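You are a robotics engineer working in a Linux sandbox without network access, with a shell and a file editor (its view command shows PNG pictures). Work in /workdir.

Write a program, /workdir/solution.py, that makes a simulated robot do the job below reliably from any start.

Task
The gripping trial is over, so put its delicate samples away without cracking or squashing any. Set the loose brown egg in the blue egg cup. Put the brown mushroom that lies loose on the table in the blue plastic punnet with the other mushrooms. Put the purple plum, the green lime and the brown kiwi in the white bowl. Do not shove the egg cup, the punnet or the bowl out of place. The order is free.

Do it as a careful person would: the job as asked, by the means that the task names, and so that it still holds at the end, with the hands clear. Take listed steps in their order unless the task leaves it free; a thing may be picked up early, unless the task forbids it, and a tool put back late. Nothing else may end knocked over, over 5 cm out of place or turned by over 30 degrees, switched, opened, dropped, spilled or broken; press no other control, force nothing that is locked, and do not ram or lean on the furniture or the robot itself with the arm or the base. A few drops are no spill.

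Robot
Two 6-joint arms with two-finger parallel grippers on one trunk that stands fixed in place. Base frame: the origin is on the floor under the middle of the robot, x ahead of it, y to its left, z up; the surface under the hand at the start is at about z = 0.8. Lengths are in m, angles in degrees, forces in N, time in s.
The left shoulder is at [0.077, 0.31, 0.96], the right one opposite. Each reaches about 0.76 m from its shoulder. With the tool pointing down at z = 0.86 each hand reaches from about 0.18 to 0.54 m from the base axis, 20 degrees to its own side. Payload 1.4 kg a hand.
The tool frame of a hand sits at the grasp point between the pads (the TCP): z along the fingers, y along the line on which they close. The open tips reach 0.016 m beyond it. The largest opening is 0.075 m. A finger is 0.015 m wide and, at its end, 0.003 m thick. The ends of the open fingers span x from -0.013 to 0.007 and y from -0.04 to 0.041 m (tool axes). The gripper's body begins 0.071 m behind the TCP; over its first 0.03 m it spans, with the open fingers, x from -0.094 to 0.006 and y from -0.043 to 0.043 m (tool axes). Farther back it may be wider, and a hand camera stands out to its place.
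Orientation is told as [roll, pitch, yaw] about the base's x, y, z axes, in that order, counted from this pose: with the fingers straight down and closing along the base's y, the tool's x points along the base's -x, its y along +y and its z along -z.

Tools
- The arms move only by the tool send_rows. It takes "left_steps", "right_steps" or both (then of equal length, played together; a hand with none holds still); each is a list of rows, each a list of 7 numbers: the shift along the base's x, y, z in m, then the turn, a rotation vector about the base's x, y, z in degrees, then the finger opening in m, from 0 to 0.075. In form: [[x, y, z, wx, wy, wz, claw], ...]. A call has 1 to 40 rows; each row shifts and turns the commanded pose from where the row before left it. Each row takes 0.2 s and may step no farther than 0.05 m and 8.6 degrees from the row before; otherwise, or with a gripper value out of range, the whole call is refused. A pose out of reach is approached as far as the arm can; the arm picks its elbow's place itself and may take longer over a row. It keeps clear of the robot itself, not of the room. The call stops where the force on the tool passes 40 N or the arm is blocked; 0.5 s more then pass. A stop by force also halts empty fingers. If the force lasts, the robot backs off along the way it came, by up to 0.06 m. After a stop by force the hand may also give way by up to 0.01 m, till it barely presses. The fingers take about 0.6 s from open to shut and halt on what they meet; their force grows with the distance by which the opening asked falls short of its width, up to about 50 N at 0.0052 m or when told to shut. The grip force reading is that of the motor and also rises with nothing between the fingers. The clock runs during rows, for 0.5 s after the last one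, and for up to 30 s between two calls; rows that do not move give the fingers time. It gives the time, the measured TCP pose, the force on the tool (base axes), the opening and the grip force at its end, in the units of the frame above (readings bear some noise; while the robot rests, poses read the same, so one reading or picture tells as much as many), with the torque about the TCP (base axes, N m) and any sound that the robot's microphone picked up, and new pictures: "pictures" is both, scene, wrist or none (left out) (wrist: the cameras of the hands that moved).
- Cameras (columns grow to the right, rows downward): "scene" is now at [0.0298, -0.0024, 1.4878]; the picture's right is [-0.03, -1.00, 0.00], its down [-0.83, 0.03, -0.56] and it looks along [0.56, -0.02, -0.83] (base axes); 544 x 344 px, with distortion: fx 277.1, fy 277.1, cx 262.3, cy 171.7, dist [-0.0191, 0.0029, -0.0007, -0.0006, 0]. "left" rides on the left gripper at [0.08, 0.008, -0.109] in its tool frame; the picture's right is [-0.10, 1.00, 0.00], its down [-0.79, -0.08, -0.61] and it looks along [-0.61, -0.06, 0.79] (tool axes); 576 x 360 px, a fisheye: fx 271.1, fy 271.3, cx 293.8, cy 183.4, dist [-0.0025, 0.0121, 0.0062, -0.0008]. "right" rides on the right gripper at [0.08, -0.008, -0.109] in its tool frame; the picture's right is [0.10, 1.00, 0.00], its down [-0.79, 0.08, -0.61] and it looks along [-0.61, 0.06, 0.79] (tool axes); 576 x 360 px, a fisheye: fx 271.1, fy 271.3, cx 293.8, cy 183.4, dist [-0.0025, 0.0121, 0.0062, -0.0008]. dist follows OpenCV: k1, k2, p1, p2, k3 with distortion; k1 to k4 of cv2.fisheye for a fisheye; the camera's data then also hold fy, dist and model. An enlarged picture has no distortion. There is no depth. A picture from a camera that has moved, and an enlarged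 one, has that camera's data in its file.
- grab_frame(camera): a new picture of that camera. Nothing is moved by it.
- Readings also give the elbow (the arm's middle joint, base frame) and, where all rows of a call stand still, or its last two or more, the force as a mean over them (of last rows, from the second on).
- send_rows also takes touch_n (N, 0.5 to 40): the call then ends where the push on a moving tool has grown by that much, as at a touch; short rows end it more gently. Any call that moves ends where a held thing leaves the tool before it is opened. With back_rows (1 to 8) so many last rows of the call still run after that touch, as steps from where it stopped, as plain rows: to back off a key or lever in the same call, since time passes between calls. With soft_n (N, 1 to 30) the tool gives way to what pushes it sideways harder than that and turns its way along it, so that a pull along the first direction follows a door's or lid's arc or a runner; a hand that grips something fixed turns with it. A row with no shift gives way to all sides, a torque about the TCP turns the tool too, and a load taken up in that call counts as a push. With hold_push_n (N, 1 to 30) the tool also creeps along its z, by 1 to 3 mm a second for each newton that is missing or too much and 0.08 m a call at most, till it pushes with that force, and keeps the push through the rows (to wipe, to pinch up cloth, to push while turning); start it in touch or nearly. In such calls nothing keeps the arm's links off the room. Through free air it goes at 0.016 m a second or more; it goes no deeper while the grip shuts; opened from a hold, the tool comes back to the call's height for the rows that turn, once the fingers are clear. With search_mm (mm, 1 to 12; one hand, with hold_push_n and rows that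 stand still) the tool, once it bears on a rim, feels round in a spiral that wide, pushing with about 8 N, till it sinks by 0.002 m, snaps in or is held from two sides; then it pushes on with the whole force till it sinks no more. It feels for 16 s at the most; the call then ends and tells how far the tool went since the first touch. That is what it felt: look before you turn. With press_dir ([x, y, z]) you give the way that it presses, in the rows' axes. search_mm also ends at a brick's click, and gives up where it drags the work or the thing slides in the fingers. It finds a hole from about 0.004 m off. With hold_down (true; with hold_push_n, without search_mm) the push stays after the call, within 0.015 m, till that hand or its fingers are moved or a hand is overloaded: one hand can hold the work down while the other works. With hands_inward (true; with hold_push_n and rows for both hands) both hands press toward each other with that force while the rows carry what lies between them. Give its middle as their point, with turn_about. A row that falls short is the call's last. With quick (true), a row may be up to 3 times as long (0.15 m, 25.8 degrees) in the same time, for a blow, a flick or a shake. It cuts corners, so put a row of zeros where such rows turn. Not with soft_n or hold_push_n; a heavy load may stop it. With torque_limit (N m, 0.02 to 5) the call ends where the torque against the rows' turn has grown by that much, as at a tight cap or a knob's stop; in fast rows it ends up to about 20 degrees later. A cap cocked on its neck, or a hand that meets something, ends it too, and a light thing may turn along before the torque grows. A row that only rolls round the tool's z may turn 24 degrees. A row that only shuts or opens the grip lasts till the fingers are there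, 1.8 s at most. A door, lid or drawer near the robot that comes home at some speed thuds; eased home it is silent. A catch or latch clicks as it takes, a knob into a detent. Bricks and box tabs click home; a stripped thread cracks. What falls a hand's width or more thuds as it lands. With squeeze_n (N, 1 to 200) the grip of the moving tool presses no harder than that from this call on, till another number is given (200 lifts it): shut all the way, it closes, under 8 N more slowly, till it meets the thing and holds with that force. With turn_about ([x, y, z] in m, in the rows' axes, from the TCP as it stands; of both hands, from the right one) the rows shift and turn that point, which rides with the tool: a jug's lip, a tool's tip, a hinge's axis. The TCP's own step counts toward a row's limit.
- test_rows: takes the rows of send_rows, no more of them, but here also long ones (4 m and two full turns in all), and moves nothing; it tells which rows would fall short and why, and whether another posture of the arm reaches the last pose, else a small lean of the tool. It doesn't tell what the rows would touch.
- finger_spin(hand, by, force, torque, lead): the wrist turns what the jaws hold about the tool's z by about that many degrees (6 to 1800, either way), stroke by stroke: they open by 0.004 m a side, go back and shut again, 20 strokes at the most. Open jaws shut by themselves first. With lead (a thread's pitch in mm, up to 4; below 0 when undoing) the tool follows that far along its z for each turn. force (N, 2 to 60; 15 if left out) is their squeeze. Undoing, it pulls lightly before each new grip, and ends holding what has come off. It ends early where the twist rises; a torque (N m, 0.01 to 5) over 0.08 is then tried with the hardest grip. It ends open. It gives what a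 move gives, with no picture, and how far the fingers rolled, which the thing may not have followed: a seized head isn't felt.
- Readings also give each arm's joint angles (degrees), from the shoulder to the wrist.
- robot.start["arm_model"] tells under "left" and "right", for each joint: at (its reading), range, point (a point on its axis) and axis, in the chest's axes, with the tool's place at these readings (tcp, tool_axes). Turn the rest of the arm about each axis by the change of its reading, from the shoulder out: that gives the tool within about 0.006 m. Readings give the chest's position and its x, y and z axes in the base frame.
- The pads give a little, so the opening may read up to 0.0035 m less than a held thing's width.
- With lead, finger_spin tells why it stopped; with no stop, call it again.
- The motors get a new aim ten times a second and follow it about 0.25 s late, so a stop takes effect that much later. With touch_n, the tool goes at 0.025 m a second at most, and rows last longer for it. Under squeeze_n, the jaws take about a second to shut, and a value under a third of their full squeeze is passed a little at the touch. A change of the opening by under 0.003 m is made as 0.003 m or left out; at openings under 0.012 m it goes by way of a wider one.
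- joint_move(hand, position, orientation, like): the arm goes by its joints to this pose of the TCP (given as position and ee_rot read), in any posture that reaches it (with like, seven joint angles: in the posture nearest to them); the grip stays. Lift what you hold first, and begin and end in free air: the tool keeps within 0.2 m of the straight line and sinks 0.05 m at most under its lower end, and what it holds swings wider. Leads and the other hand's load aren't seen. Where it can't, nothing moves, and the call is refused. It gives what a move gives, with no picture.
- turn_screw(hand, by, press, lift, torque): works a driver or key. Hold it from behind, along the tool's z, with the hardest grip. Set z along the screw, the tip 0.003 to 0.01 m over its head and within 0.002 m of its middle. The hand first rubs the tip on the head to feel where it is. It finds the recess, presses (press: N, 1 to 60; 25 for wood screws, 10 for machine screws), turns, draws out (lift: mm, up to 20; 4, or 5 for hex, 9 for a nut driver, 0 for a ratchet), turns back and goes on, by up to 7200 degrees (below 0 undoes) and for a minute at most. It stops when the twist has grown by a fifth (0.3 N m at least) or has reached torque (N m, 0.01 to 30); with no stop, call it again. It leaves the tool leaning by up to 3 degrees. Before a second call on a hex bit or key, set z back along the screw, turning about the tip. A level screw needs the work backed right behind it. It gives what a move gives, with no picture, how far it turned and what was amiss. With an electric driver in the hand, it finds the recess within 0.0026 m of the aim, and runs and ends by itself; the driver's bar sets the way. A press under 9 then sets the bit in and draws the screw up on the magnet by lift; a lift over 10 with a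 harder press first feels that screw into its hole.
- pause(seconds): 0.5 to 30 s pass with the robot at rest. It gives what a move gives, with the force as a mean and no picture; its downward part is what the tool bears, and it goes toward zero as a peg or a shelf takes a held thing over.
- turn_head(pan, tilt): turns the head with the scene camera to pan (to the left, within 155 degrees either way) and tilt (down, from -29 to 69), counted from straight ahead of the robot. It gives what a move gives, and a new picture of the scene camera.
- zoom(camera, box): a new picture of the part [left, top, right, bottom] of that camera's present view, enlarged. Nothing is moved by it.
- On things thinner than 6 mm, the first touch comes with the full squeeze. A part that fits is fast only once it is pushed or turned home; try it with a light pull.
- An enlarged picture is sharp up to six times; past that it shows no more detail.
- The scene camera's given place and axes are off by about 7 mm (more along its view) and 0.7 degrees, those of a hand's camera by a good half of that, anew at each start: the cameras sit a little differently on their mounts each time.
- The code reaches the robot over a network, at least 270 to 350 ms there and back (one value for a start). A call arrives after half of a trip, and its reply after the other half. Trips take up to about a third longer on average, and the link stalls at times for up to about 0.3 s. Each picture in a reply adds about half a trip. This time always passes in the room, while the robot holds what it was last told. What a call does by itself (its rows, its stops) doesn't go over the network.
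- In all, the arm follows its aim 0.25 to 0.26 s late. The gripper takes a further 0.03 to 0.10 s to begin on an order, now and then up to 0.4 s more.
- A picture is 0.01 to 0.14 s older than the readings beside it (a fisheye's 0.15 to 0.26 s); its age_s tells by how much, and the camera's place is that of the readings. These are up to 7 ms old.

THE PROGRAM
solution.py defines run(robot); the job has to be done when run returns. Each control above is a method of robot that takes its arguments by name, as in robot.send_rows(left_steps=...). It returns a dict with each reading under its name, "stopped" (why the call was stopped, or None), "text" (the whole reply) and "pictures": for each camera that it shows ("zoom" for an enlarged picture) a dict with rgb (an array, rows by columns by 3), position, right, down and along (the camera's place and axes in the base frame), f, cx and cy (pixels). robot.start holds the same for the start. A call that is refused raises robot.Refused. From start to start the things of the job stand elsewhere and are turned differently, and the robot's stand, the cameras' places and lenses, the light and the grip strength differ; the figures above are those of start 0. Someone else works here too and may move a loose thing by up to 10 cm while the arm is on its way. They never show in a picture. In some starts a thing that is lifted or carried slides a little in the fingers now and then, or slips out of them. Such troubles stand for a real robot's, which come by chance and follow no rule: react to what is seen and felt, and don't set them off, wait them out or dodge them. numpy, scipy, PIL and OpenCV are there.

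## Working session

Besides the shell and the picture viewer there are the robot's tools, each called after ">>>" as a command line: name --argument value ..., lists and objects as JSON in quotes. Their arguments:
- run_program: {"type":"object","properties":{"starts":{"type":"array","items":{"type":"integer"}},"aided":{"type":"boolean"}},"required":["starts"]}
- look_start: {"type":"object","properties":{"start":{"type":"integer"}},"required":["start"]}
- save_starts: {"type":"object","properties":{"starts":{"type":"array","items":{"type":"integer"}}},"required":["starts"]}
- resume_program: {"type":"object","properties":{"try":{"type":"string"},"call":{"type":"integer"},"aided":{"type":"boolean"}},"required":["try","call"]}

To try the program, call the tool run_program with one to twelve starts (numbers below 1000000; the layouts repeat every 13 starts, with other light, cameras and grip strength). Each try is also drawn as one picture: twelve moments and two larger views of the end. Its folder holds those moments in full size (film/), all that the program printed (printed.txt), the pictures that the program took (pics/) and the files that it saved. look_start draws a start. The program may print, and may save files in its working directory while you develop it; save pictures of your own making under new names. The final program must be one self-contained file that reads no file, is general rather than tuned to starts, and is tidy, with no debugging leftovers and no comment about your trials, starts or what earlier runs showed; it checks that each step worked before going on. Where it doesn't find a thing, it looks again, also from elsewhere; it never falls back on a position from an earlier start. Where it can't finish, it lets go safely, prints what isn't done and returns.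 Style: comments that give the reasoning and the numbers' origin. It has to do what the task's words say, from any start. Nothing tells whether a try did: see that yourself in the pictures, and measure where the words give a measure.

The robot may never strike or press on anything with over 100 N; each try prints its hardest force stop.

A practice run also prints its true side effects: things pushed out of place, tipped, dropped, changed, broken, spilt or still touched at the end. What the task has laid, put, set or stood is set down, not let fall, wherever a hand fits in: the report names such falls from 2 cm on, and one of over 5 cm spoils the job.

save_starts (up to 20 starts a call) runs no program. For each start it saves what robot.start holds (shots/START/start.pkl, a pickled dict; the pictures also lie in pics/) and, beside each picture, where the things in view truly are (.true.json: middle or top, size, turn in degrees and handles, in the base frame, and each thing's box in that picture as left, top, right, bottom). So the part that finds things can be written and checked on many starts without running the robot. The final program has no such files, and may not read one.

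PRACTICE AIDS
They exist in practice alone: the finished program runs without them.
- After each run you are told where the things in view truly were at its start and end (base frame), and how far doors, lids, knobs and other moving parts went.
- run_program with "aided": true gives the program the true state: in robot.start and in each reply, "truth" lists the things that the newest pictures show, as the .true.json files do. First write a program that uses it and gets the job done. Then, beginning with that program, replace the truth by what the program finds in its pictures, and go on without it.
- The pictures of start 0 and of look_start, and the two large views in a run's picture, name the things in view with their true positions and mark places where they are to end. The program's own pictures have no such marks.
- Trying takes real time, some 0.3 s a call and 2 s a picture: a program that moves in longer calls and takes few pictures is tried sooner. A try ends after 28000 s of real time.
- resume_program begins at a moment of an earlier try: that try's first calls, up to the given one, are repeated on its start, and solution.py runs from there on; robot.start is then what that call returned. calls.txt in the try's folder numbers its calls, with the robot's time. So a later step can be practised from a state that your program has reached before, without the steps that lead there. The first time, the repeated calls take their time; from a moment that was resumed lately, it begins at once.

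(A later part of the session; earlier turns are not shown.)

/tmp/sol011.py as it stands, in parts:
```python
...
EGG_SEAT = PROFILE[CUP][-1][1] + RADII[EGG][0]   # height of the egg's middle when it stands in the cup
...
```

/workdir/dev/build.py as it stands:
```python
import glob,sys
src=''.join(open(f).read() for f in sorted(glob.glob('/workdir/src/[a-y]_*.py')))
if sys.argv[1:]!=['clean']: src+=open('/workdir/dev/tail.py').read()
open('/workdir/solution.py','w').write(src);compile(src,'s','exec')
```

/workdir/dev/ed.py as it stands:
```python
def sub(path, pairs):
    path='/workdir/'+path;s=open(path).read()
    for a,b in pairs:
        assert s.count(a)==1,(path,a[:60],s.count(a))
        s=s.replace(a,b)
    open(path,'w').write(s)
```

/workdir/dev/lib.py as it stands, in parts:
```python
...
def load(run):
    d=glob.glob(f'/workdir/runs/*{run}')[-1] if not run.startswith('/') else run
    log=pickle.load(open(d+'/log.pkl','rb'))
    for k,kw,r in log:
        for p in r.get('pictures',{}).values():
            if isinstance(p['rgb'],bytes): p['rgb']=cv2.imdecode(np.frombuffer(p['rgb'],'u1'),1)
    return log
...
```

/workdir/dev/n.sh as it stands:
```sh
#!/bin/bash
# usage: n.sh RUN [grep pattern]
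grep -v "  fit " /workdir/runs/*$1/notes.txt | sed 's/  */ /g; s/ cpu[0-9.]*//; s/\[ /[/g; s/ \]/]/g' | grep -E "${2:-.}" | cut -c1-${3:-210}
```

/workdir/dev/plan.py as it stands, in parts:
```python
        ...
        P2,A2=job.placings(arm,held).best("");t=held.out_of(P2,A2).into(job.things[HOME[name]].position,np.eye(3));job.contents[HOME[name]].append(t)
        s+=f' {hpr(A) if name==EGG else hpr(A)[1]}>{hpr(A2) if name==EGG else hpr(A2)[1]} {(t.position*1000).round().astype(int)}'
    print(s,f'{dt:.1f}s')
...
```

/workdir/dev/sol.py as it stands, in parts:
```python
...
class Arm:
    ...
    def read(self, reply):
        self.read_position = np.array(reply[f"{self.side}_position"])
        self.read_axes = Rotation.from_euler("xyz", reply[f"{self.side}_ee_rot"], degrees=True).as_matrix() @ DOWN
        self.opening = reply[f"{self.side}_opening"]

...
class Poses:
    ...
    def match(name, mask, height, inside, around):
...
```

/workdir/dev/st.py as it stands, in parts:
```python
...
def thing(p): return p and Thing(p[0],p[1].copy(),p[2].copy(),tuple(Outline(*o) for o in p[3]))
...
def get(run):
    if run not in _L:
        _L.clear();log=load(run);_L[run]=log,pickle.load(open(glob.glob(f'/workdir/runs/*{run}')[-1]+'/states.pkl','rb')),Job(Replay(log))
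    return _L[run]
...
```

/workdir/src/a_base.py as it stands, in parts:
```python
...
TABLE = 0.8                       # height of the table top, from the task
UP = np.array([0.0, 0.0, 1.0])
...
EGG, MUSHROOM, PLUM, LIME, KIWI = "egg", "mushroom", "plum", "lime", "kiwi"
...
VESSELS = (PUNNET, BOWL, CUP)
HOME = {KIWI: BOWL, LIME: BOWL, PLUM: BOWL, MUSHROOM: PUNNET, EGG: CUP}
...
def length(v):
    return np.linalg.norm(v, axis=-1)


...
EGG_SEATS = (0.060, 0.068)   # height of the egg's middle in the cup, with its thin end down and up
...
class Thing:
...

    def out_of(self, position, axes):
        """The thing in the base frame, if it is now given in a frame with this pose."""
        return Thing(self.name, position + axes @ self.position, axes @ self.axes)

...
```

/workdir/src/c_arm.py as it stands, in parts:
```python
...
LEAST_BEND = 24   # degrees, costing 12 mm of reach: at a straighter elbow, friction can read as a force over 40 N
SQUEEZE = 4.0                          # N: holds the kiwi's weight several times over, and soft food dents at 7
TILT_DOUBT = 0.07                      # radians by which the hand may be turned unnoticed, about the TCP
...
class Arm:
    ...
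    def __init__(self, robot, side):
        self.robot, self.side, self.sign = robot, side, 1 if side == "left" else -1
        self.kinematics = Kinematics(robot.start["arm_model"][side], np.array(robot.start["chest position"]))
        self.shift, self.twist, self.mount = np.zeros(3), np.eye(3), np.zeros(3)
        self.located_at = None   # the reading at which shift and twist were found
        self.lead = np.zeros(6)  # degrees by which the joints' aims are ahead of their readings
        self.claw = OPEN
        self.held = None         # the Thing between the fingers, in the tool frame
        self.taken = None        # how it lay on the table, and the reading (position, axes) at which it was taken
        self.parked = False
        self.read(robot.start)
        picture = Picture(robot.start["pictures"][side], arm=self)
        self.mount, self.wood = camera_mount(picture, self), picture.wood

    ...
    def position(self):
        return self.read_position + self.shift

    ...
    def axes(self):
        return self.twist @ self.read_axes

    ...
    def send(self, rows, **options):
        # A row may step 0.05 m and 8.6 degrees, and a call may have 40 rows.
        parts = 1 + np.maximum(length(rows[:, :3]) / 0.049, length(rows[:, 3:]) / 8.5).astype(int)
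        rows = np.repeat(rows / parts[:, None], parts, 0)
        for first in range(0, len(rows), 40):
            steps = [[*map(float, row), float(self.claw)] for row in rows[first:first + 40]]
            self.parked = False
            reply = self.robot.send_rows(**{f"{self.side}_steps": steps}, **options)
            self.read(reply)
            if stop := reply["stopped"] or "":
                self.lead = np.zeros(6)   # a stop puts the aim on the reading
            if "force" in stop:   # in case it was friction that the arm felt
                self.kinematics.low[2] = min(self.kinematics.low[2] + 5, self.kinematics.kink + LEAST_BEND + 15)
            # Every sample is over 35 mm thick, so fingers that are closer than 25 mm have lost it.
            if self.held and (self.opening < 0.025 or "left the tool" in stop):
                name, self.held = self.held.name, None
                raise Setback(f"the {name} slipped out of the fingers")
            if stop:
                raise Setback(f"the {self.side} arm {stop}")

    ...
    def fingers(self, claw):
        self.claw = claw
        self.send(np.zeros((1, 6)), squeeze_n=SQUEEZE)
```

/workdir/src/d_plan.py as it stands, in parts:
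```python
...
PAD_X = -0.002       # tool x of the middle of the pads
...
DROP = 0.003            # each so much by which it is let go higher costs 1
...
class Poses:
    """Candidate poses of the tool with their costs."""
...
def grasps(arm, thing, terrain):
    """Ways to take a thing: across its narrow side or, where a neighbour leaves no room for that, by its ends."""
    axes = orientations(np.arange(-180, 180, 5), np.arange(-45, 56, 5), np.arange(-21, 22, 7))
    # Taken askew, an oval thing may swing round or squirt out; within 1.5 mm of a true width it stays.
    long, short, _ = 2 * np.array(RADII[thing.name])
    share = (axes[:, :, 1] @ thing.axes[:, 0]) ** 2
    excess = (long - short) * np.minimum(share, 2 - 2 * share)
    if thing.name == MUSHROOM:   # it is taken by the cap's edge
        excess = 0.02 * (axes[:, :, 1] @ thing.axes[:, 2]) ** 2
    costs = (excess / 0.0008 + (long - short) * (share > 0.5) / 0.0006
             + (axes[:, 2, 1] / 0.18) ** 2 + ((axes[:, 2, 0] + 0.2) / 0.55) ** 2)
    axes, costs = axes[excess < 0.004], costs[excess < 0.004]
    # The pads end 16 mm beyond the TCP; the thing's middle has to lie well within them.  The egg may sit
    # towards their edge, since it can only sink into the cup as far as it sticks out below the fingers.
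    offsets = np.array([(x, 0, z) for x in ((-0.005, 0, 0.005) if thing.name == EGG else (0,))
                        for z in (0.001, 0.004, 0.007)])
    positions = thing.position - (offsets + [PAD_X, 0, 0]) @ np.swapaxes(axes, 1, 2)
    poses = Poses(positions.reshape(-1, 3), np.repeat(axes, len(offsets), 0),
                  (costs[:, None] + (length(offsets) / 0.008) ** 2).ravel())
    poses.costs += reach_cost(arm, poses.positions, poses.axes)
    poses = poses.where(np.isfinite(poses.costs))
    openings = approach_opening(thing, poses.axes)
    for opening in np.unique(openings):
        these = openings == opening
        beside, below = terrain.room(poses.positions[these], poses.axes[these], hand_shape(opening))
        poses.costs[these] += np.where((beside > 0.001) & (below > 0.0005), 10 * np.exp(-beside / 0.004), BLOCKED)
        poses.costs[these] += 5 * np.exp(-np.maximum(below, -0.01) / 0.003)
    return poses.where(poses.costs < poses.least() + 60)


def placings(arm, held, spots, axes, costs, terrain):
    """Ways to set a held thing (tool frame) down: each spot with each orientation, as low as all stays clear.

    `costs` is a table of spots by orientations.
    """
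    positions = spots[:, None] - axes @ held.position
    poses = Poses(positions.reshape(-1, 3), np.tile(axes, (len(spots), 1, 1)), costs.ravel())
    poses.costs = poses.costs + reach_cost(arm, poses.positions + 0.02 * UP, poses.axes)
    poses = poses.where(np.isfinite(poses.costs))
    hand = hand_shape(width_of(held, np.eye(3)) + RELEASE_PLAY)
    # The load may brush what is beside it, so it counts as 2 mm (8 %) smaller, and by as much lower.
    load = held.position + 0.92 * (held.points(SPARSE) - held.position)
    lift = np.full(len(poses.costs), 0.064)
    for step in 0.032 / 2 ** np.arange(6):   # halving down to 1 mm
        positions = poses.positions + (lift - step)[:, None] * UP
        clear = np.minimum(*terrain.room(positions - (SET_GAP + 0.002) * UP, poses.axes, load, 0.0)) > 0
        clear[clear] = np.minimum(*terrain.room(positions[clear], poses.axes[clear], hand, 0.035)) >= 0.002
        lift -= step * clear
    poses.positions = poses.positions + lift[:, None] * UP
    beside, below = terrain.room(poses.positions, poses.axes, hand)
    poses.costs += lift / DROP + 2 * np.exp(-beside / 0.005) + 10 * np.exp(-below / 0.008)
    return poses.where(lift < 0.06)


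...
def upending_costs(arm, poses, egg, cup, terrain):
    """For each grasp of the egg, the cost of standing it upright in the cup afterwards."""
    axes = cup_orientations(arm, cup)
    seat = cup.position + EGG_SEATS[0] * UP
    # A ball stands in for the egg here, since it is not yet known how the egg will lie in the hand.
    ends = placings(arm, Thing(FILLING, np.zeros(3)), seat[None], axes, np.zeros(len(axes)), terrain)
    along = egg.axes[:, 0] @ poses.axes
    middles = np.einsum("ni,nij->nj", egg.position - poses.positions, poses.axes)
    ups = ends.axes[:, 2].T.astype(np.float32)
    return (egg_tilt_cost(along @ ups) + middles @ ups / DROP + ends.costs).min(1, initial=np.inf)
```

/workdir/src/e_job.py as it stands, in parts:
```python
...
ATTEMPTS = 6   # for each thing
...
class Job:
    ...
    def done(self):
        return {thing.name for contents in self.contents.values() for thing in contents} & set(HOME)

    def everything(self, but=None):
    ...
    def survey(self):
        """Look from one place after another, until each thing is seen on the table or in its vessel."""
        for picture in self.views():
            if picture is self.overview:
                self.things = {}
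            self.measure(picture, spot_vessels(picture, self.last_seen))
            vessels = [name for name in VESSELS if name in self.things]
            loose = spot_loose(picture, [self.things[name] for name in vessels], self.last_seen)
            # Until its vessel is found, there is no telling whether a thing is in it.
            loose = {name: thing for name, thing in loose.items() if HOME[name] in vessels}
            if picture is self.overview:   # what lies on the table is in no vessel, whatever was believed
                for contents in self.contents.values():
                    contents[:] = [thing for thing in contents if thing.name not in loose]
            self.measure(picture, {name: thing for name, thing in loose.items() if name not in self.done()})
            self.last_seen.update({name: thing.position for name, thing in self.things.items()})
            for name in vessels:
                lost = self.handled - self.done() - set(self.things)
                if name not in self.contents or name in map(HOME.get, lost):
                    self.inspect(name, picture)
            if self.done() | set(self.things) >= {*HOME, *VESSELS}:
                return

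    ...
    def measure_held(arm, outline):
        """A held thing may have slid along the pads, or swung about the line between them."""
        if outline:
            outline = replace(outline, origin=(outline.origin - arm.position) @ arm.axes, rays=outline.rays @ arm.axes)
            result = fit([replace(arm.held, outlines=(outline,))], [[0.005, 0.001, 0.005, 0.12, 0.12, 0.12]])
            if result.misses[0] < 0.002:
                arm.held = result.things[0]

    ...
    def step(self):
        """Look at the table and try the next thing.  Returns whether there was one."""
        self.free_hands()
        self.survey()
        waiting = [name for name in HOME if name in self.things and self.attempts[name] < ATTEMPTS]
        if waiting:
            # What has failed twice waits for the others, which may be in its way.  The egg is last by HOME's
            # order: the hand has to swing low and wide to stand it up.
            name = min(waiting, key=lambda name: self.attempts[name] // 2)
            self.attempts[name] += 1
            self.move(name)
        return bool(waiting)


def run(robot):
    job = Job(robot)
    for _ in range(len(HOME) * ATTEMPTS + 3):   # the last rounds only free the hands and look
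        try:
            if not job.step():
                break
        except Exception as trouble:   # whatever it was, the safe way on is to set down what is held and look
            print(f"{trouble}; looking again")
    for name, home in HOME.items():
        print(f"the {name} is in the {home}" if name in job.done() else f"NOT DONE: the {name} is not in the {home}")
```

```bash
cd /workdir/dev; cat ds.py; python ds.py 014 2>&1 | tail -30 | cut -c1-200; cat bw2.py; python plan.py | cut -c1-260
```

```text
from lib import *
# small correction calls that follow a descent: commanded vs achieved
import re
for run in open('R.txt').read().split():
    log=pickle.load(open(f'/workdir/runs/{run}/log.pkl','rb'));txt=open(f'/workdir/runs/{run}/notes.txt').read();out=[]
    for n,what in re.findall(r'#(\d+) t=\d+ ARRIVED (\w+)',txt):
        n=int(n);seq=[]
        while log[n][0]=='send_rows':
            k=[k for k in log[n][1] if k.endswith('_steps')][0];side=k[:-6];seq.append((np.array(log[n][1][k])[:,:3].sum(0),np.array(log[n][2][side+'_position'])));n-=1
        seq=seq[::-1]
        if len(seq)>1: out.append(what[:4]+':'+' '.join(f'{c[2]*1000:.0f}>{(p-q)[2]*1000:.0f}' for (c,p),(_,q) in zip(seq[1:],seq)))
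    print(run[4:],*out,sep=' | ')
start11
start12 | egg:-1>-0
start14 | egg:-3>0 -0>-0 -7>0
start16 | plum:10>5
start13
start15
start17 | kiwi:7>3 | plum:7>4 | bowl:-8>-8 | None:-2>-0 | egg:-7>-0 -6>-1 -6>-0
start18
start19 | bowl:9>3
start20 | punn:4>-3
start21
start22 | egg:-3>-0 -4>-0 -3>-0
start23 | mush:8>4
start27 | egg:-3>0 -3>0 -3>-0
start29 | egg:-6>-1 2>0 -7>-1
from plan import *
def sim(k,dx):
    job=job_of(k);job.contents[BOWL]=[];s=f'{k}+{dx}';H=[];job.things[BOWL].position=job.things[BOWL].position+[dx,0,0];job.things[PUNNET].position=job.things[PUNNET].position+[dx,0,0]
    for i,name in enumerate((KIWI,LIME,PLUM,MUSHROOM)):
        c=[job.cost_with(a,name) for a in job.arms];arm=job.arms[np.argmin(c)]
        P,A=job.grasps(arm,name).best('');held=job.things.pop(name).into(P,A)
        try: P2,A2=job.placings(arm,held).best('')
        except Setback: s+=' | NONE';continue
        t=held.out_of(P2,A2).into(job.things[HOME[name]].position,np.eye(3));p=t.position.copy()
        if i==0: t.position=np.r_[p[:2]*min(1,.019/(length(p[:2])+1e-9)),.034];t.axes=turn(np.arctan2(t.axes[1,0],t.axes[0,0])*UP)
        elif i<3:
            T=Terrain([Thing(BOWL,TABLE*UP)]+[x.out_of(TABLE*UP,np.eye(3)) for x in job.contents[BOWL]],TABLE*UP);g=grid(.046,.046,.002);g=g[length(g)<.047]
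            z=np.arange(.03,.1,.001);rest=z[(T.distance(g[:,None]+(z+TABLE)[:,None]*UP)>=.0235).argmax(1)]
            j=(rest+.3*length(g[:,:2]-p[:2])).argmin();t.position=np.r_[g[j,:2],rest[j]]
        job.contents[HOME[name]].append(t)
        s+=f' | {arm.side[0]}{hpr(A2)[:2]} s{arm.slack(P2,A2):.0f} {(p*1000).round().astype(int)}>{t.position[2]*1000:.0f}'
    print(s,'d=%.0f'%(1000*length((job.things[BOWL].position-job.arms[1].kinematics.base)[:2])))
for dx in(0,.02,.04,.06,.08): sim(1,dx)
0 | kiwi r6 5>28 [24  6 41] | lime r10 5>20 [-30 -18  54] | plum r15 20>52 [-12  36  68] | mush l8 5>20 [-30  10  29] | egg l9 [80 20  0]>[-123  -58    0] [ 0  0 68] 1.1s
1 | kiwi r8 15>52 [24  6 44] | lime r11 20>44 [-30  -6  57] | plum r20 35>60 [ 0 36 83] | mush l9 30>44 [-25  10  35] | egg l10 [-25  30   0]>[-101  -50    0] [ 0  0 71] 0.7s
2 | kiwi r9 45>44 [18  6 41] | lime r19 50>36 [-36 -12  66] | plum r18 20>60 [ 0 42 76] | mush l9 5>28 [-25  10  29] | egg l9 [-75  -5   0]>[-13  62   0] [ 0  0 70] 1.0s
3 | kiwi r11 50>44 [18 12 44] | lime r13 15>44 [-36 -12  61] | plum r18 40>60 [ 30 -30  76] | mush l9 10>28 [-30  10  29] | egg l13 [ 0 45  0]>[134 -50   0] [ 0  0 71] 0.5s
4 | kiwi r6 15>28 [18 12 40] | lime r11 5>20 [-36  -6  59] | plum r14 10>44 [ 12 -36  67] | mush l6 5>12 [-25   5  28] | egg l10 [ 20 -10   0]>[-32  62   0] [ 0  0 70] 1.0s
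5 | kiwi r7 35>44 [18 12 41] | lime r12 5>28 [-30 -18  61] | plum r18 40>52 [ 18 -36  74] | mush l9 5>28 [-30  10  29] | egg l9 [ 90 -15   0]>[ 6 62  0] [ 0  0 70] 1.0s
6 | kiwi r6 20>36 [18 12 40] | lime r12 15>20 [-36 -12  60] | plum r15 35>52 [ 18 -36  67] | mush l8 10>28 [-25   5  29] | egg l9 [-60 -10   0]>[-12  62   0] [ 0  0 70] 0.9s
7 | kiwi r8 25>52 [24  6 42] | lime r11 10>36 [-30 -12  56] | plum r18 25>60 [ 0 42 75] | mush l10 0>28 [-30  10  29] | egg l10 [110 -25   0]>[ 6 62  0] [ 0  0 71] 1.0s
8 | kiwi r6 15>36 [24  6 41] | lime r10 5>20 [-30 -18  55] | plum r15 35>44 [-6 42 67] | mush l7 5>20 [-30  -5  29] | egg l11 [-20  40   0]>[120 -50   0] [ 0  0 71] 0.7s
9 | kiwi r6 0>28 [24 12 42] | lime r8 5>12 [-30 -12  51] | plum r14 5>20 [ 12 -42  64] | mush l5 5>4 [-25   5  28] | egg l13 [-100   25    0]>[-82 -54  10] [ 0  0 72] 1.0s
10 | kiwi r8 20>52 [24 12 43] | lime r10 5>36 [-30 -12  53] | plum r19 40>60 [ 18 -36  77] | mush l11 25>44 [-20  15  37] | egg l9 [100 -15   0]>[ 2 62  0] [ 0  0 70] 0.9s
11 | kiwi r6 15>36 [24  6 41] | lime r10 5>28 [-30 -18  55] | plum r15 20>52 [-12  36  66] | mush l8 10>28 [-25  -5  35] | egg l23 [ 70  10 -21]>[-111  -22   10] [ 0  0 79] 0.5s
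12 | kiwi r7 25>44 [18 12 40] | lime r11 5>28 [-30 -18  58] | plum r15 30>52 [ 18 -36  66] | mush l9 5>28 [-25  10  29] | egg l10 [35 45  0]>[-103  -54    0] [ 0  0 71] 0.8s
26.852481670056832
21.82714434533382
19.310407605052404
```

```bash
cd /workdir/dev; cat > dr.py <<'E'
import glob,re,pickle,sys,numpy as np
from collections import defaultdict
NM={"egg":'egg',"brown mushroom":'mushroom',"plum":'plum',"lime":'lime',"kiwi":'kiwi'}
D=defaultdict(list);Z=defaultdict(list)
for d in sorted(glob.glob('/workdir/runs/*')):
    if not sys.argv[1]<=d.split('/')[-1][:3]<=sys.argv[2]: continue
    try: log=pickle.load(open(d+'/log.pkl','rb'));txt=open(d+'/notes.txt').read()
    except: continue
    took={int(a):b for a,b in re.findall(r'#(\d+) TOOK (\w+)',txt)}
    def z(n,name):
        return next((t['centre'][2] for t in log[n][2].get('truth') or [] if NM.get(t['name'])==name),None)
    for n,where in re.findall(r'#(\d+) t=\d+ ARRIVED (bowl|punnet|egg cup|None)',txt):
        n=int(n);name=took[max(t for t in took if t<n)]
        a=z(n+1,name);b=z(n+3,name)
        if a and b: D[name if where!='None' else 'table'].append(round((a-b)*1000))
    for name,h in re.findall(r'TOOK (\w+) opening [\d.]+ held \[(.*?)\]',txt): Z[name].append(np.array(h.split(),float))
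for k,v in D.items(): print(k,'drop',sorted(v),'held x,z',np.mean(Z[k],0)[[0,2]].round(1) if k in Z else '')
E
python dr.py 014 018
```

```text
kiwi drop [4, 5, 6, 6, 6, 7, 7, 7, 8, 8, 8, 8, 8, 9, 9, 9, 9, 10, 10, 10, 11, 11, 11, 12, 12, 13, 13, 14, 14, 15, 16] held x,z [-4.1  2.9]
lime drop [1, 3, 3, 4, 4, 6, 7, 9, 9, 9, 9, 9, 10, 10, 10, 10, 11, 11, 11, 12, 12, 13, 14, 14, 15, 15, 15, 20, 20, 21, 24] held x,z [-3.8  2. ]
plum drop [6, 7, 7, 8, 9, 10, 11, 11, 13, 13, 13, 13, 14, 15, 16, 16, 17, 17, 17, 18, 18, 19, 20, 22, 25, 26, 27, 30, 31, 32, 34] held x,z [-4.8  1.5]
mushroom drop [2, 2, 2, 3, 3, 3, 4, 4, 5, 5, 5, 5, 5, 5, 6, 7, 7, 7, 8, 8, 9, 9, 10, 10, 11, 11, 11, 12, 12, 13] held x,z [-3.6  1.5]
egg drop [2, 3, 3, 5, 6, 6, 7, 7, 8, 9, 9, 9, 10, 10, 10, 10, 11, 11, 12, 13, 14, 14, 14, 14, 14, 15, 15, 15, 16, 19] held x,z [-1.7  5.1]
```

```bash
cd /workdir/dev; cat st.py; ./n.sh 017_start71 'look.*punnet' 200; ./n.sh 014_start45 'look.*punnet' 200; cat > fl.py <<'E'
import glob,re,pickle,sys,numpy as np
out=[]
for d in sorted(glob.glob('/workdir/runs/*')):
    if not sys.argv[1]<=d.split('/')[-1][:3]: continue
    try: log=pickle.load(open(d+'/log.pkl','rb'));txt=open(d+'/notes.txt').read()
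    except: continue
    last=None
    for l in txt.split('\n'):
        if m:=re.match(r'#(\d+) t=\d+ look \w+ egg cpu.* h(-?\d+)/d(-?\d+)',l): last=m
        if 'ARRIVED egg cpu' in l:
            t=[t for t in log[int(last[1])][2].get('truth') or [] if t['name']=='egg']
            if t: out.append(f"{d.split('start')[-1]}:{(int(last[2])-t[0]['yaw']+90+180)%360-180:.0f}/{int(last[3])-t[0]['tilt']+90:.0f}")
print(*out)
E
python fl.py 013
```

```text
"""restore(run, n) -> job at the look/survey that begins with call n"""
from lib import *
import sol
_L={}
def thing(p): return p and Thing(p[0],p[1].copy(),p[2].copy(),tuple(Outline(*o) for o in p[3]))
class Replay:
    def __init__(s,log): s.log,s.start,s.n=log,log[0][2],0
    def grab_frame(s,camera):
        s.n=next(i for i in range(s.n0,len(s.log)) if s.log[i][0]=='grab_frame' and s.log[i][1]['camera']==camera);return s.log[s.n][2]
    def zoom(s,camera,box):
        if s.log[s.n+1][0]=='zoom': s.n+=1;return s.log[s.n][2]
        return {'pictures':{'zoom':s.log[s.n0][2]['pictures'][camera]}}
def get(run):
    if run not in _L:
        _L.clear();log=load(run);_L[run]=log,pickle.load(open(glob.glob(f'/workdir/runs/*{run}')[-1]+'/states.pkl','rb')),Job(Replay(log))
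    return _L[run]
def restore(run,n):
    log,S,job=get(run);W0=job.__dict__.setdefault('W0',{a.side:a.wood for a in job.arms});s=S[n];job.robot.n0=job.robot.n=n
    job.things={p[0]:thing(p) for p in s['things']};job.contents={k:[thing(p) for p in v] for k,v in s['contents'].items()}
    job.handled,job.last_seen=set(s['handled']),dict(s['last_seen']);job.astray=[]
    for a in job.arms: vars(a).update(s['arms'][a.side]);a.held=thing(a.held);a.wood=W0[a.side]
    o=[r for k,kw,r in log[:n] if k=='turn_head']
    if o: job.overview=Picture(o[-1]['pictures']['scene'])
    T={}
    for k,kw,r in log[:n+1]: T.update({NM[t['name']]:t for t in r.get('truth') or [] if t['name'] in NM and t['centre'][0]<.95})
    job.truth=true_things(T.values());job.raw=T
    return job,{a.side:a for a in job.arms}.get(s['side'] or 0),s['focus']
def looks(run): return [(n,s['focus'],s['arms'][s['side']]['held'] and s['arms'][s['side']]['held'][0]) for n,s in get(run)[1].items() if s['call']=='look']
SHOW={}
_fh=Job.fit_hand
def fh(s,arm,o,f=None):
    SHOW.update({m:(v.rays@arm.axes) for m,v in o.items()}) if 'first' in SHOW else SHOW.update(first=None);return _fh(s,arm,o,f)
Job.fit_hand=fh
def show(run,n,zoomed=True):
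    job,arm,focus=restore(run,n);log=get(run)[0];SHOW.clear();msg=''
    try: job.look(arm,focus)
    except Setback as e: msg=str(e)
    ims=[]
    for m in [n]+[n+1]*(zoomed and log[n+1][0]=='zoom'):
        d=list(log[m][2]['pictures'].values())[0];p=Picture(d,arm.wood,arm);im=d['rgb'][...,::-1].copy()
        for t in job.everything()+[p.held]*bool(p.held):
            if p.shows(t.points(SPARSE)).any() and t.name!=FILLING: draw(im,p,t.points(COLOURED),(0,255,0))
        for o in SHOW.values():
            if o is not None: draw(im,p,p.origin+o@arm.axes.T,(0,0,255),False)
        cv2.putText(im,f'{run} {m} {msg}',(5,20),0,.6,(0,255,0),2);ims.append(im)
    return ims
if __name__=='__main__':
    ims=[]
    for a in sys.argv[1:]:
        run,ns=a.split(':')
        for n in ns.split(','): ims+=show(run,max(l[0] for l in looks(run) if l[0]<=int(n)))
    sheet(ims,2,520)
#113 t=204 look left punnet at[549.6 86.1 921.1][-7. 22. -3.] shift[3.8 -7.4 -6.5] twist[-2.5 -0.2 2.5] h1/d-0 err[-0.4 -6.4 0.1] held[-5.2 0.2 0.7] err[1.6 -4.3 -5.4]
#115 t=209 look left punnet at[554.4 91.1 867.7][-8. 20. 1.] shift[4.2 -6.4 -5.7] twist[-2. -0.4 2.4] h-0/d-0 err[-0.7 -6.8 0.2] held[6.4 -4.3 -7.2] err[-11.6 -8.1 1.5]
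#117 t=213 look left punnet at[567.3 93.4 872.9][-8. 27. 0.] shift[3.4 -8.2 -5.1] twist[-2.3 -0.3 1.9] h-0/d-0 err[-1.1 -6.2 0.1] held[-2.4 -0.3 -3.5] err[-3.3 -5. -1.7]
#110 t=200 look left punnet at[547.3 92.6 922.6][-7. 22. -2.] shift[3.3 -2.7 -7.] twist[-1.8 -0.1 3.1] h0/d-0 err[-0. -1.1 0.1] held[-4.7 -0.1 1.6] err[4.2 -0.2 -6.9]
#112 t=205 look left punnet at[553.2 96.2 867.2][-7. 19. 1.] shift[3.8 -2.9 -5.9] twist[-1.5 -0.1 3.1] h0/d-0 err[-0.2 -1. 0.2] held[4.1 -2.4 -6.3] err[-7. -2.5 -1.1]
#114 t=209 look left punnet at[565.2 96. 871.9][-8. 27. 0.] shift[3.2 -3.3 -4.8] twist[-1.7 -0. 2.8] h-0/d-0 err[-0.9 -0.8 0.1] held[-1.5 -0.1 -2.3] err[-1.5 -1.1 -2.2]
13:3/4 15:1/-1 17:-18/1 17:-19/1 18:-18/-2 19:-19/0 20:-1/3 21:0/0 22:0/5 23:-19/-1 24:3/-19 27:5/1 27:4/0 29:-180/2 17:-19/1 22:0/4 24:53/-1 27:5/1 40:3/0 41:0/-3 42:-179/0 43:-17/-2 44:-18/-1 45:-19/0 46:0/2 47:1/-1 59:0/3 60:0/0 61:1/5 62:-18/0 63:52/-11 64:3/-1 65:4/2 66:3/0 67:0/-2 68:-177/1 69:-19/1 70:-19/-1 71:-19/1 0:3/3 2:1/-9 4:-18/0 6:-18/1 7:0/3 8:-1/1
```

```bash
cd /workdir/dev; cat > fl2.py <<'E'
import glob,re,pickle,sys,numpy as np
out=[]
for d in sorted(glob.glob('/workdir/runs/*')):
    if not sys.argv[1]<=d.split('/')[-1][:3]: continue
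    try: log=pickle.load(open(d+'/log.pkl','rb'));txt=open(d+'/notes.txt').read()
    except: continue
    m=re.findall(r'#(\d+) t=\d+ ARRIVED egg cup.*\n *release \[(.*?)\] h(-?\d+)/d(-?\d+) err\[(.*?)\] true \[(.*?)\] (\d+)',txt)
    if m:
        n,p,h,dip,e,t,tilt=m[-1];z=[t for t in log[int(n)+3][2].get('truth') or [] if t['name']=='egg']
        if z: out.append(f"{d.split('start')[-1]}:d{dip}/t{tilt} z{float(t.split()[2])-800:.0f}>{z[0]['centre'][2]*1000-800:.0f}/t{z[0]['tilt']}")
print(*out,sep=' | ')
E
python fl2.py 014; python st.py 017_start71:115 014_start45:112
```

```text
17:d-82/t6 z72>69/t5 | 22:d88/t179 z73>59/t172 | 24:d-81/t2 z78>68/t7 | 27:d88/t179 z65>59/t172 | 40:d86/t179 z69>60/t174 | 41:d87/t178 z78>59/t175 | 42:d87/t177 z70>60/t172 | 43:d-86/t6 z74>68/t7 | 44:d87/t178 z70>60/t174 | 45:d87/t178 z68>59/t177 | 46:d83/t171 z72>60/t174 | 47:d72/t161 z72>59/t172 | 59:d84/t172 z73>59/t175 | 60:d74/t164 z67>59/t174 | 61:d81/t175 z67>60/t174 | 62:d88/t177 z71>60/t175 | 64:d-89/t1 z71>69/t1 | 65:d87/t178 z66>59/t173 | 66:d88/t179 z69>60/t176 | 67:d87/t177 z74>59/t176 | 68:d84/t176 z73>59/t178 | 69:d-85/t2 z72>69/t3 | 70:d87/t177 z71>60/t176 | 71:d86/t177 z73>59/t176 | 0:d83/t174 z73>59/t174 | 2:d86/t174 z76>60/t173 | 4:d-86/t1 z73>68/t3 | 6:d88/t179 z70>60/t174 | 7:d87/t172 z74>59/t173 | 8:d72/t161 z74>59/t174
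```

View /workdir/dev/m1.png

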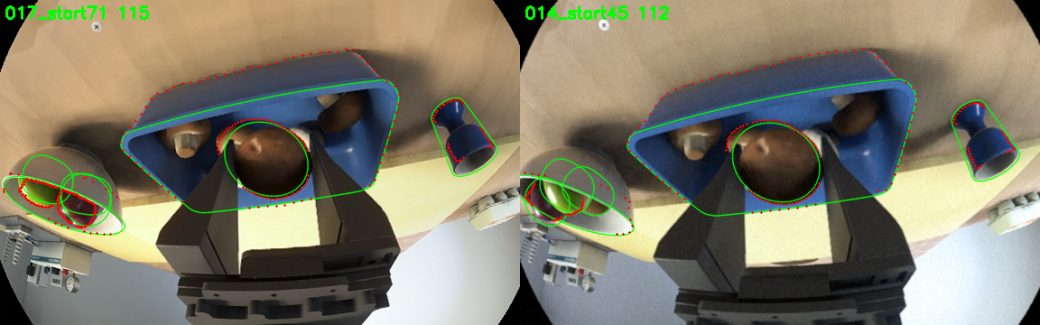

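```bash
cd /workdir/dev; python - <<'E'
import glob,pickle
from collections import defaultdict
D=defaultdict(list)
for d in sorted(glob.glob('/workdir/runs/01[2-9]*')):
    try: log=pickle.load(open(d+'/log.pkl','rb'))
    except: continue
    for n,(k,kw,r) in enumerate(log):
        if 'heard' in r: D[repr(r['heard'])].append((d.split('/')[-1],n,k))
for k,v in D.items(): print(k,len(v),v[:6])
E
grep -n "EGG_SEATS\|PAD_X" ../src/*.py *.py | grep -v "^sol.py" | cut -c1-170
```

```text
'crash' 1 [('017_start63', 186, 'send_rows')]
../src/a_base.py:108:EGG_SEATS = (0.060, 0.068)   # height of the egg's middle in the cup, with its thin end down and up
../src/d_plan.py:7:PAD_X = -0.002       # tool x of the middle of the pads
../src/d_plan.py:96:    positions = thing.position - (offsets + [PAD_X, 0, 0]) @ np.swapaxes(axes, 1, 2)
../src/d_plan.py:160:        spots = EGG_SEATS[0] * UP[None]
../src/d_plan.py:179:        seats = TABLE + np.where(poses.axes[:, 2] @ held.axes[:, 0] < 0, *EGG_SEATS) - poses.axes[:, 2] @ held.position
../src/d_plan.py:187:    seat = cup.position + EGG_SEATS[0] * UP
../src/e_job.py:75:        return [Thing(EGG, cup.position + EGG_SEATS[1] * UP, turn([0, -np.pi / 2, 0]))]
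```

```bash
cd /workdir/dev; python - <<'E'
from ed import sub
sub('src/a_base.py',[
("EGG_SEATS = (0.060, 0.068)   # height of the egg's middle in the cup, with its thin end down and up\n",
 "WAIST = -0.0045   # the egg's own x at which it is widest\nEGG_SEAT = 0.064  # height of that waist in the cup, whichever end is down\n"),
('''    def out_of(self, position, axes):
        """The thing in the base''','''    def waist(self):
        """The middle of its widest part, where flat pads meet it."""
        return self.position + (self.name == EGG) * WAIST * self.axes[:, 0]

    def out_of(self, position, axes):
        """The thing in the base'''),
])
sub('src/d_plan.py',[
("PAD_X = -0.002       # tool x of the middle of the pads\nAPPROACH_PLAY = 0.022   #",
 "# Places for a thing along the middle line of the wedge-shaped pads (tool frame), from deep to shallow.\n"
 "HOLDS = np.array([(-0.0036 + 0.43 * z, 0, z) for z in (-0.004, -0.001, 0.002, 0.005, 0.008)])\nAPPROACH_PLAY = 0.022   #"),
('''    # The pads end 16 mm beyond the TCP; the thing's middle has to lie well within them.  The egg may sit
    # towards their edge, since it can only sink into the cup as far as it sticks out below the fingers.
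    offsets = np.array([(x, 0, z) for x in ((-0.005, 0, 0.005) if thing.name == EGG else (0,))
                        for z in (0.001, 0.004, 0.007)])
    positions = thing.position - (offsets + [PAD_X, 0, 0]) @ np.swapaxes(axes, 1, 2)
    poses = Poses(positions.reshape(-1, 3), np.repeat(axes, len(offsets), 0),
                  (costs[:, None] + (length(offsets) / 0.008) ** 2).ravel())
''','''    # The pads end 16 mm beyond the TCP.  The deeper a thing lies between them, the farther it can slide and
    # still be held, so the fingertips go nearly down to the table.
    middles = HOLDS - ((thing.waist() - thing.position) @ axes * [1, 0, 1])[:, None]
    positions = thing.position - middles @ np.swapaxes(axes, 1, 2)
    poses = Poses(positions.reshape(-1, 3), np.repeat(axes, len(HOLDS), 0),
                  (costs[:, None] + (length(HOLDS - HOLDS[0]) / 0.005) ** 2).ravel())
'''),
("5 * np.exp(-np.maximum(below, -0.01) / 0.003)","3 * np.exp(-np.maximum(below, -0.004) / 0.002)"),
("positions = spots[:, None] - axes @ held.position","positions = spots[:, None] - axes @ held.waist()"),
("spots = EGG_SEATS[0] * UP[None]","spots = EGG_SEAT * UP[None]"),
('''        seats = TABLE + np.where(poses.axes[:, 2] @ held.axes[:, 0] < 0, *EGG_SEATS) - poses.axes[:, 2] @ held.position
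''','''        seats = TABLE + EGG_SEAT - poses.axes[:, 2] @ held.waist()
'''),
("seat = cup.position + EGG_SEATS[0] * UP","seat = cup.position + EGG_SEAT * UP"),
('''    middles = np.einsum("ni,nij->nj", egg.position - poses.positions, poses.axes)
''','''    waists = np.einsum("ni,nij->nj", egg.waist() - poses.positions, poses.axes)
'''),
("+ middles @ ups / DROP","+ waists @ ups / DROP"),
])
sub('src/e_job.py',[
("cup.position + EGG_SEATS[1] * UP, turn","cup.position + (EGG_SEAT - WAIST) * UP, turn"),
('''            if result.misses[0] < 0.002:
                arm.held''','''            # The pads keep it centred; an outline that says otherwise has merged with something behind it.
            if result.misses[0] < 0.002 and abs(result.things[0].position[1]) < 0.002:
                arm.held'''),
('''        return {thing.name for contents in self.contents.values() for thing in contents} & set(HOME)
''','''        return {thing.name for contents in self.contents.values() for thing in contents} & self.whole()

    def whole(self):
        return {name for name in HOME if not any(name in arm.broken for arm in self.arms)}
'''),
("if self.done() | set(self.things) >= {*HOME, *VESSELS}:","if self.done() | set(self.things) >= {*self.whole(), *VESSELS}:"),
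("waiting = [name for name in HOME if name in self.things and self.attempts[name] < ATTEMPTS]",
 "waiting = [name for name in HOME if name in self.whole() & set(self.things) and self.attempts[name] < ATTEMPTS]"),
('''        print(f"the {name} is in the {home}" if name in job.done() else f"NOT DONE: the {name} is not in the {home}")''',
'''        if name in job.done():
            print(f"the {name} is in the {home}")
        else:
            print(f"NOT DONE: the {name}", f"has not been set in the {home}" if name in job.whole() else "broke")'''),
])
sub('src/c_arm.py',[
("SQUEEZE = 4.0 ","SQUEEZE = 6.0 "),
("        self.parked = False\n        self.read(robot.start)","        self.broken = set()      # names of things that were heard to break\n        self.parked = False\n        self.read(robot.start)"),
('''            if stop := reply["stopped"] or "":''','''            if self.taken and "crash" in reply.get("heard", ""):
                self.broken.add(self.taken[0].name)
            if stop := reply["stopped"] or "":'''),
])
E
sed -i "s/s+=f' {hpr(A) if name==EGG else hpr(A)\[1\]}>/s+=f' z{held.waist()[2]*1000:.0f} {hpr(A) if name==EGG else hpr(A)[1]}>/; s/{(t.position\*1000).round().astype(int)}'/{t.waist()[2]*1000:.0f}'/" plan.py; python plan.py | cut -c1-260
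```

```text
0 | kiwi r8 z-1 5>36 44 | lime r9 z-1 0>20 51 | plum r16 z-1 15>44 72 | mush l11 z-1 0>20 32 | egg l11 z5 [80 20  0]>[-123  -58    0] 73 0.8s
1 | kiwi r10 z2 15>52 44 | lime r14 z-1 20>44 60 | plum r22 z-1 35>60 88 | mush l11 z2 30>44 37 | egg l12 z5 [-25  30   0]>[-101  -54    0] 73 0.4s
2 | kiwi r11 z2 45>44 41 | lime r20 z2 50>36 66 | plum r20 z-1 20>60 81 | mush l12 z-1 0>28 36 | egg l10 z2 [-75  -5   0]>[-13  62   0] 78 0.6s
3 | kiwi r14 z-4 -35>44 47 | lime r12 z-1 15>36 55 | plum r22 z-1 40>60 86 | mush l11 z-1 10>28 35 | egg l16 z5 [ 5 50  0]>[-106  -42   10] 78 0.4s
4 | kiwi r9 z-1 10>28 44 | lime r10 z-1 0>20 56 | plum r17 z-4 0>44 75 | mush l8 z-1 0>12 29 | egg l12 z5 [15 45  0]>[118 -54   0] 73 0.8s
5 | kiwi r9 z2 35>44 44 | lime r12 z-1 0>28 57 | plum r18 z-1 40>52 76 | mush l11 z-1 5>28 36 | egg l11 z2 [ 90 -15   0]>[16 62  0] 78 0.7s
6 | kiwi r8 z2 25>44 40 | lime r12 z-1 10>28 60 | plum r17 z-1 35>44 72 | mush l12 z-1 0>28 35 | egg l11 z2 [-60 -10   0]>[-22  66   0] 77 0.7s
7 | kiwi r11 z2 30>52 44 | lime r13 z-1 10>44 60 | plum r21 z-1 25>60 82 | mush l12 z-1 0>28 35 | egg l11 z2 [110 -25   0]>[16 62  0] 78 0.7s
8 | kiwi r8 z2 15>28 40 | lime r12 z-1 0>28 59 | plum r16 z-1 35>44 70 | mush l10 z-1 0>20 34 | egg l13 z2 [-20  45   0]>[120 -46   0] 75 0.6s
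9 | kiwi r8 z-1 0>28 42 | lime r10 z-1 0>20 55 | plum r13 z-4 0>36 64 | mush l7 z-1 0>4 35 | egg l15 z5 [-100   30    0]>[-82 -50  10] 78 0.7s
10 | kiwi r10 z2 20>52 43 | lime r11 z-1 0>36 55 | plum r21 z-1 40>52 85 | mush l13 z2 25>44 39 | egg l11 z2 [100 -15   0]>[ 2 62  0] 78 0.6s
11 | kiwi r8 z2 20>44 41 | lime r11 z-1 0>20 57 | plum r17 z-1 20>52 71 | mush l11 z-1 5>28 33 | egg l30 z8 [ 80   5 -14]>[-111  -22   10] 77 0.4s
12 | kiwi r8 z2 25>44 40 | lime r12 z-1 0>28 59 | plum r18 z-1 30>52 78 | mush l12 z-1 0>28 35 | egg l12 z5 [35 45  0]>[-103  -54    0] 73 0.6s
26.852481670056832
21.82714434533382
19.310407605052404
```

```bash
cd /workdir/dev; python - <<'E'
from ed import sub
sub('src/d_plan.py',[("for z in (-0.004, -0.001, 0.002, 0.005, 0.008)","for z in (-0.001, 0.002, 0.005, 0.008)"),
("(length(HOLDS - HOLDS[0]) / 0.005) ** 2","((HOLDS[:, 2] + 0.004) / 0.0046) ** 2")])
E
python plan.py | cut -c1-260 | head -13; python build.py
```

```text
0 | kiwi r8 z-1 5>36 44 | lime r9 z-1 0>20 51 | plum r16 z-1 15>44 72 | mush l11 z-1 0>20 32 | egg l11 z5 [80 20  0]>[-123  -58    0] 73 0.8s
1 | kiwi r10 z2 15>52 44 | lime r14 z-1 20>44 60 | plum r22 z-1 35>60 88 | mush l11 z2 30>44 37 | egg l11 z5 [-25  30   0]>[-101  -54    0] 73 0.4s
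2 | kiwi r11 z2 45>44 41 | lime r20 z2 50>36 66 | plum r20 z-1 20>60 81 | mush l12 z-1 0>28 36 | egg l10 z2 [-75  -5   0]>[-13  62   0] 78 0.6s
3 | kiwi r13 z-1 -35>44 47 | lime r12 z-1 15>36 55 | plum r22 z-1 40>60 86 | mush l11 z-1 10>28 35 | egg l16 z5 [ 5 50  0]>[-106  -42   10] 78 0.5s
4 | kiwi r9 z-1 10>28 44 | lime r10 z-1 0>20 56 | plum r16 z-1 5>36 69 | mush l8 z-1 0>12 29 | egg l12 z5 [15 45  0]>[118 -54   0] 73 0.7s
5 | kiwi r9 z2 35>44 44 | lime r12 z-1 0>28 57 | plum r18 z-1 40>52 76 | mush l11 z-1 5>28 36 | egg l11 z2 [ 90 -15   0]>[16 62  0] 78 0.6s
6 | kiwi r8 z2 25>44 40 | lime r12 z-1 10>28 60 | plum r17 z-1 35>44 72 | mush l12 z-1 0>28 35 | egg l11 z2 [-60 -10   0]>[-22  66   0] 77 0.6s
7 | kiwi r11 z2 30>52 44 | lime r13 z-1 10>44 60 | plum r21 z-1 25>60 82 | mush l12 z-1 0>28 35 | egg l11 z2 [110 -25   0]>[16 62  0] 78 0.7s
8 | kiwi r8 z2 15>28 40 | lime r12 z-1 0>28 59 | plum r16 z-1 35>44 70 | mush l10 z-1 0>20 34 | egg l13 z2 [-20  45   0]>[120 -46   0] 75 0.6s
9 | kiwi r8 z-1 0>28 42 | lime r10 z-1 0>20 55 | plum r13 z-1 5>36 63 | mush l7 z-1 0>4 35 | egg l15 z5 [-100   30    0]>[-82 -50  10] 78 0.6s
10 | kiwi r10 z2 20>52 43 | lime r11 z-1 0>36 55 | plum r21 z-1 40>52 85 | mush l13 z2 25>44 39 | egg l11 z2 [100 -15   0]>[ 2 62  0] 78 0.5s
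11 | kiwi r8 z2 20>44 41 | lime r11 z-1 0>20 57 | plum r17 z-1 20>52 71 | mush l11 z-1 5>28 33 | egg l30 z8 [ 80   5 -14]>[-111  -22   10] 77 0.4s
12 | kiwi r8 z2 25>44 40 | lime r12 z-1 0>28 59 | plum r18 z-1 30>52 78 | mush l12 z-1 0>28 35 | egg l12 z5 [35 45  0]>[-103  -54    0] 73 0.6s
```

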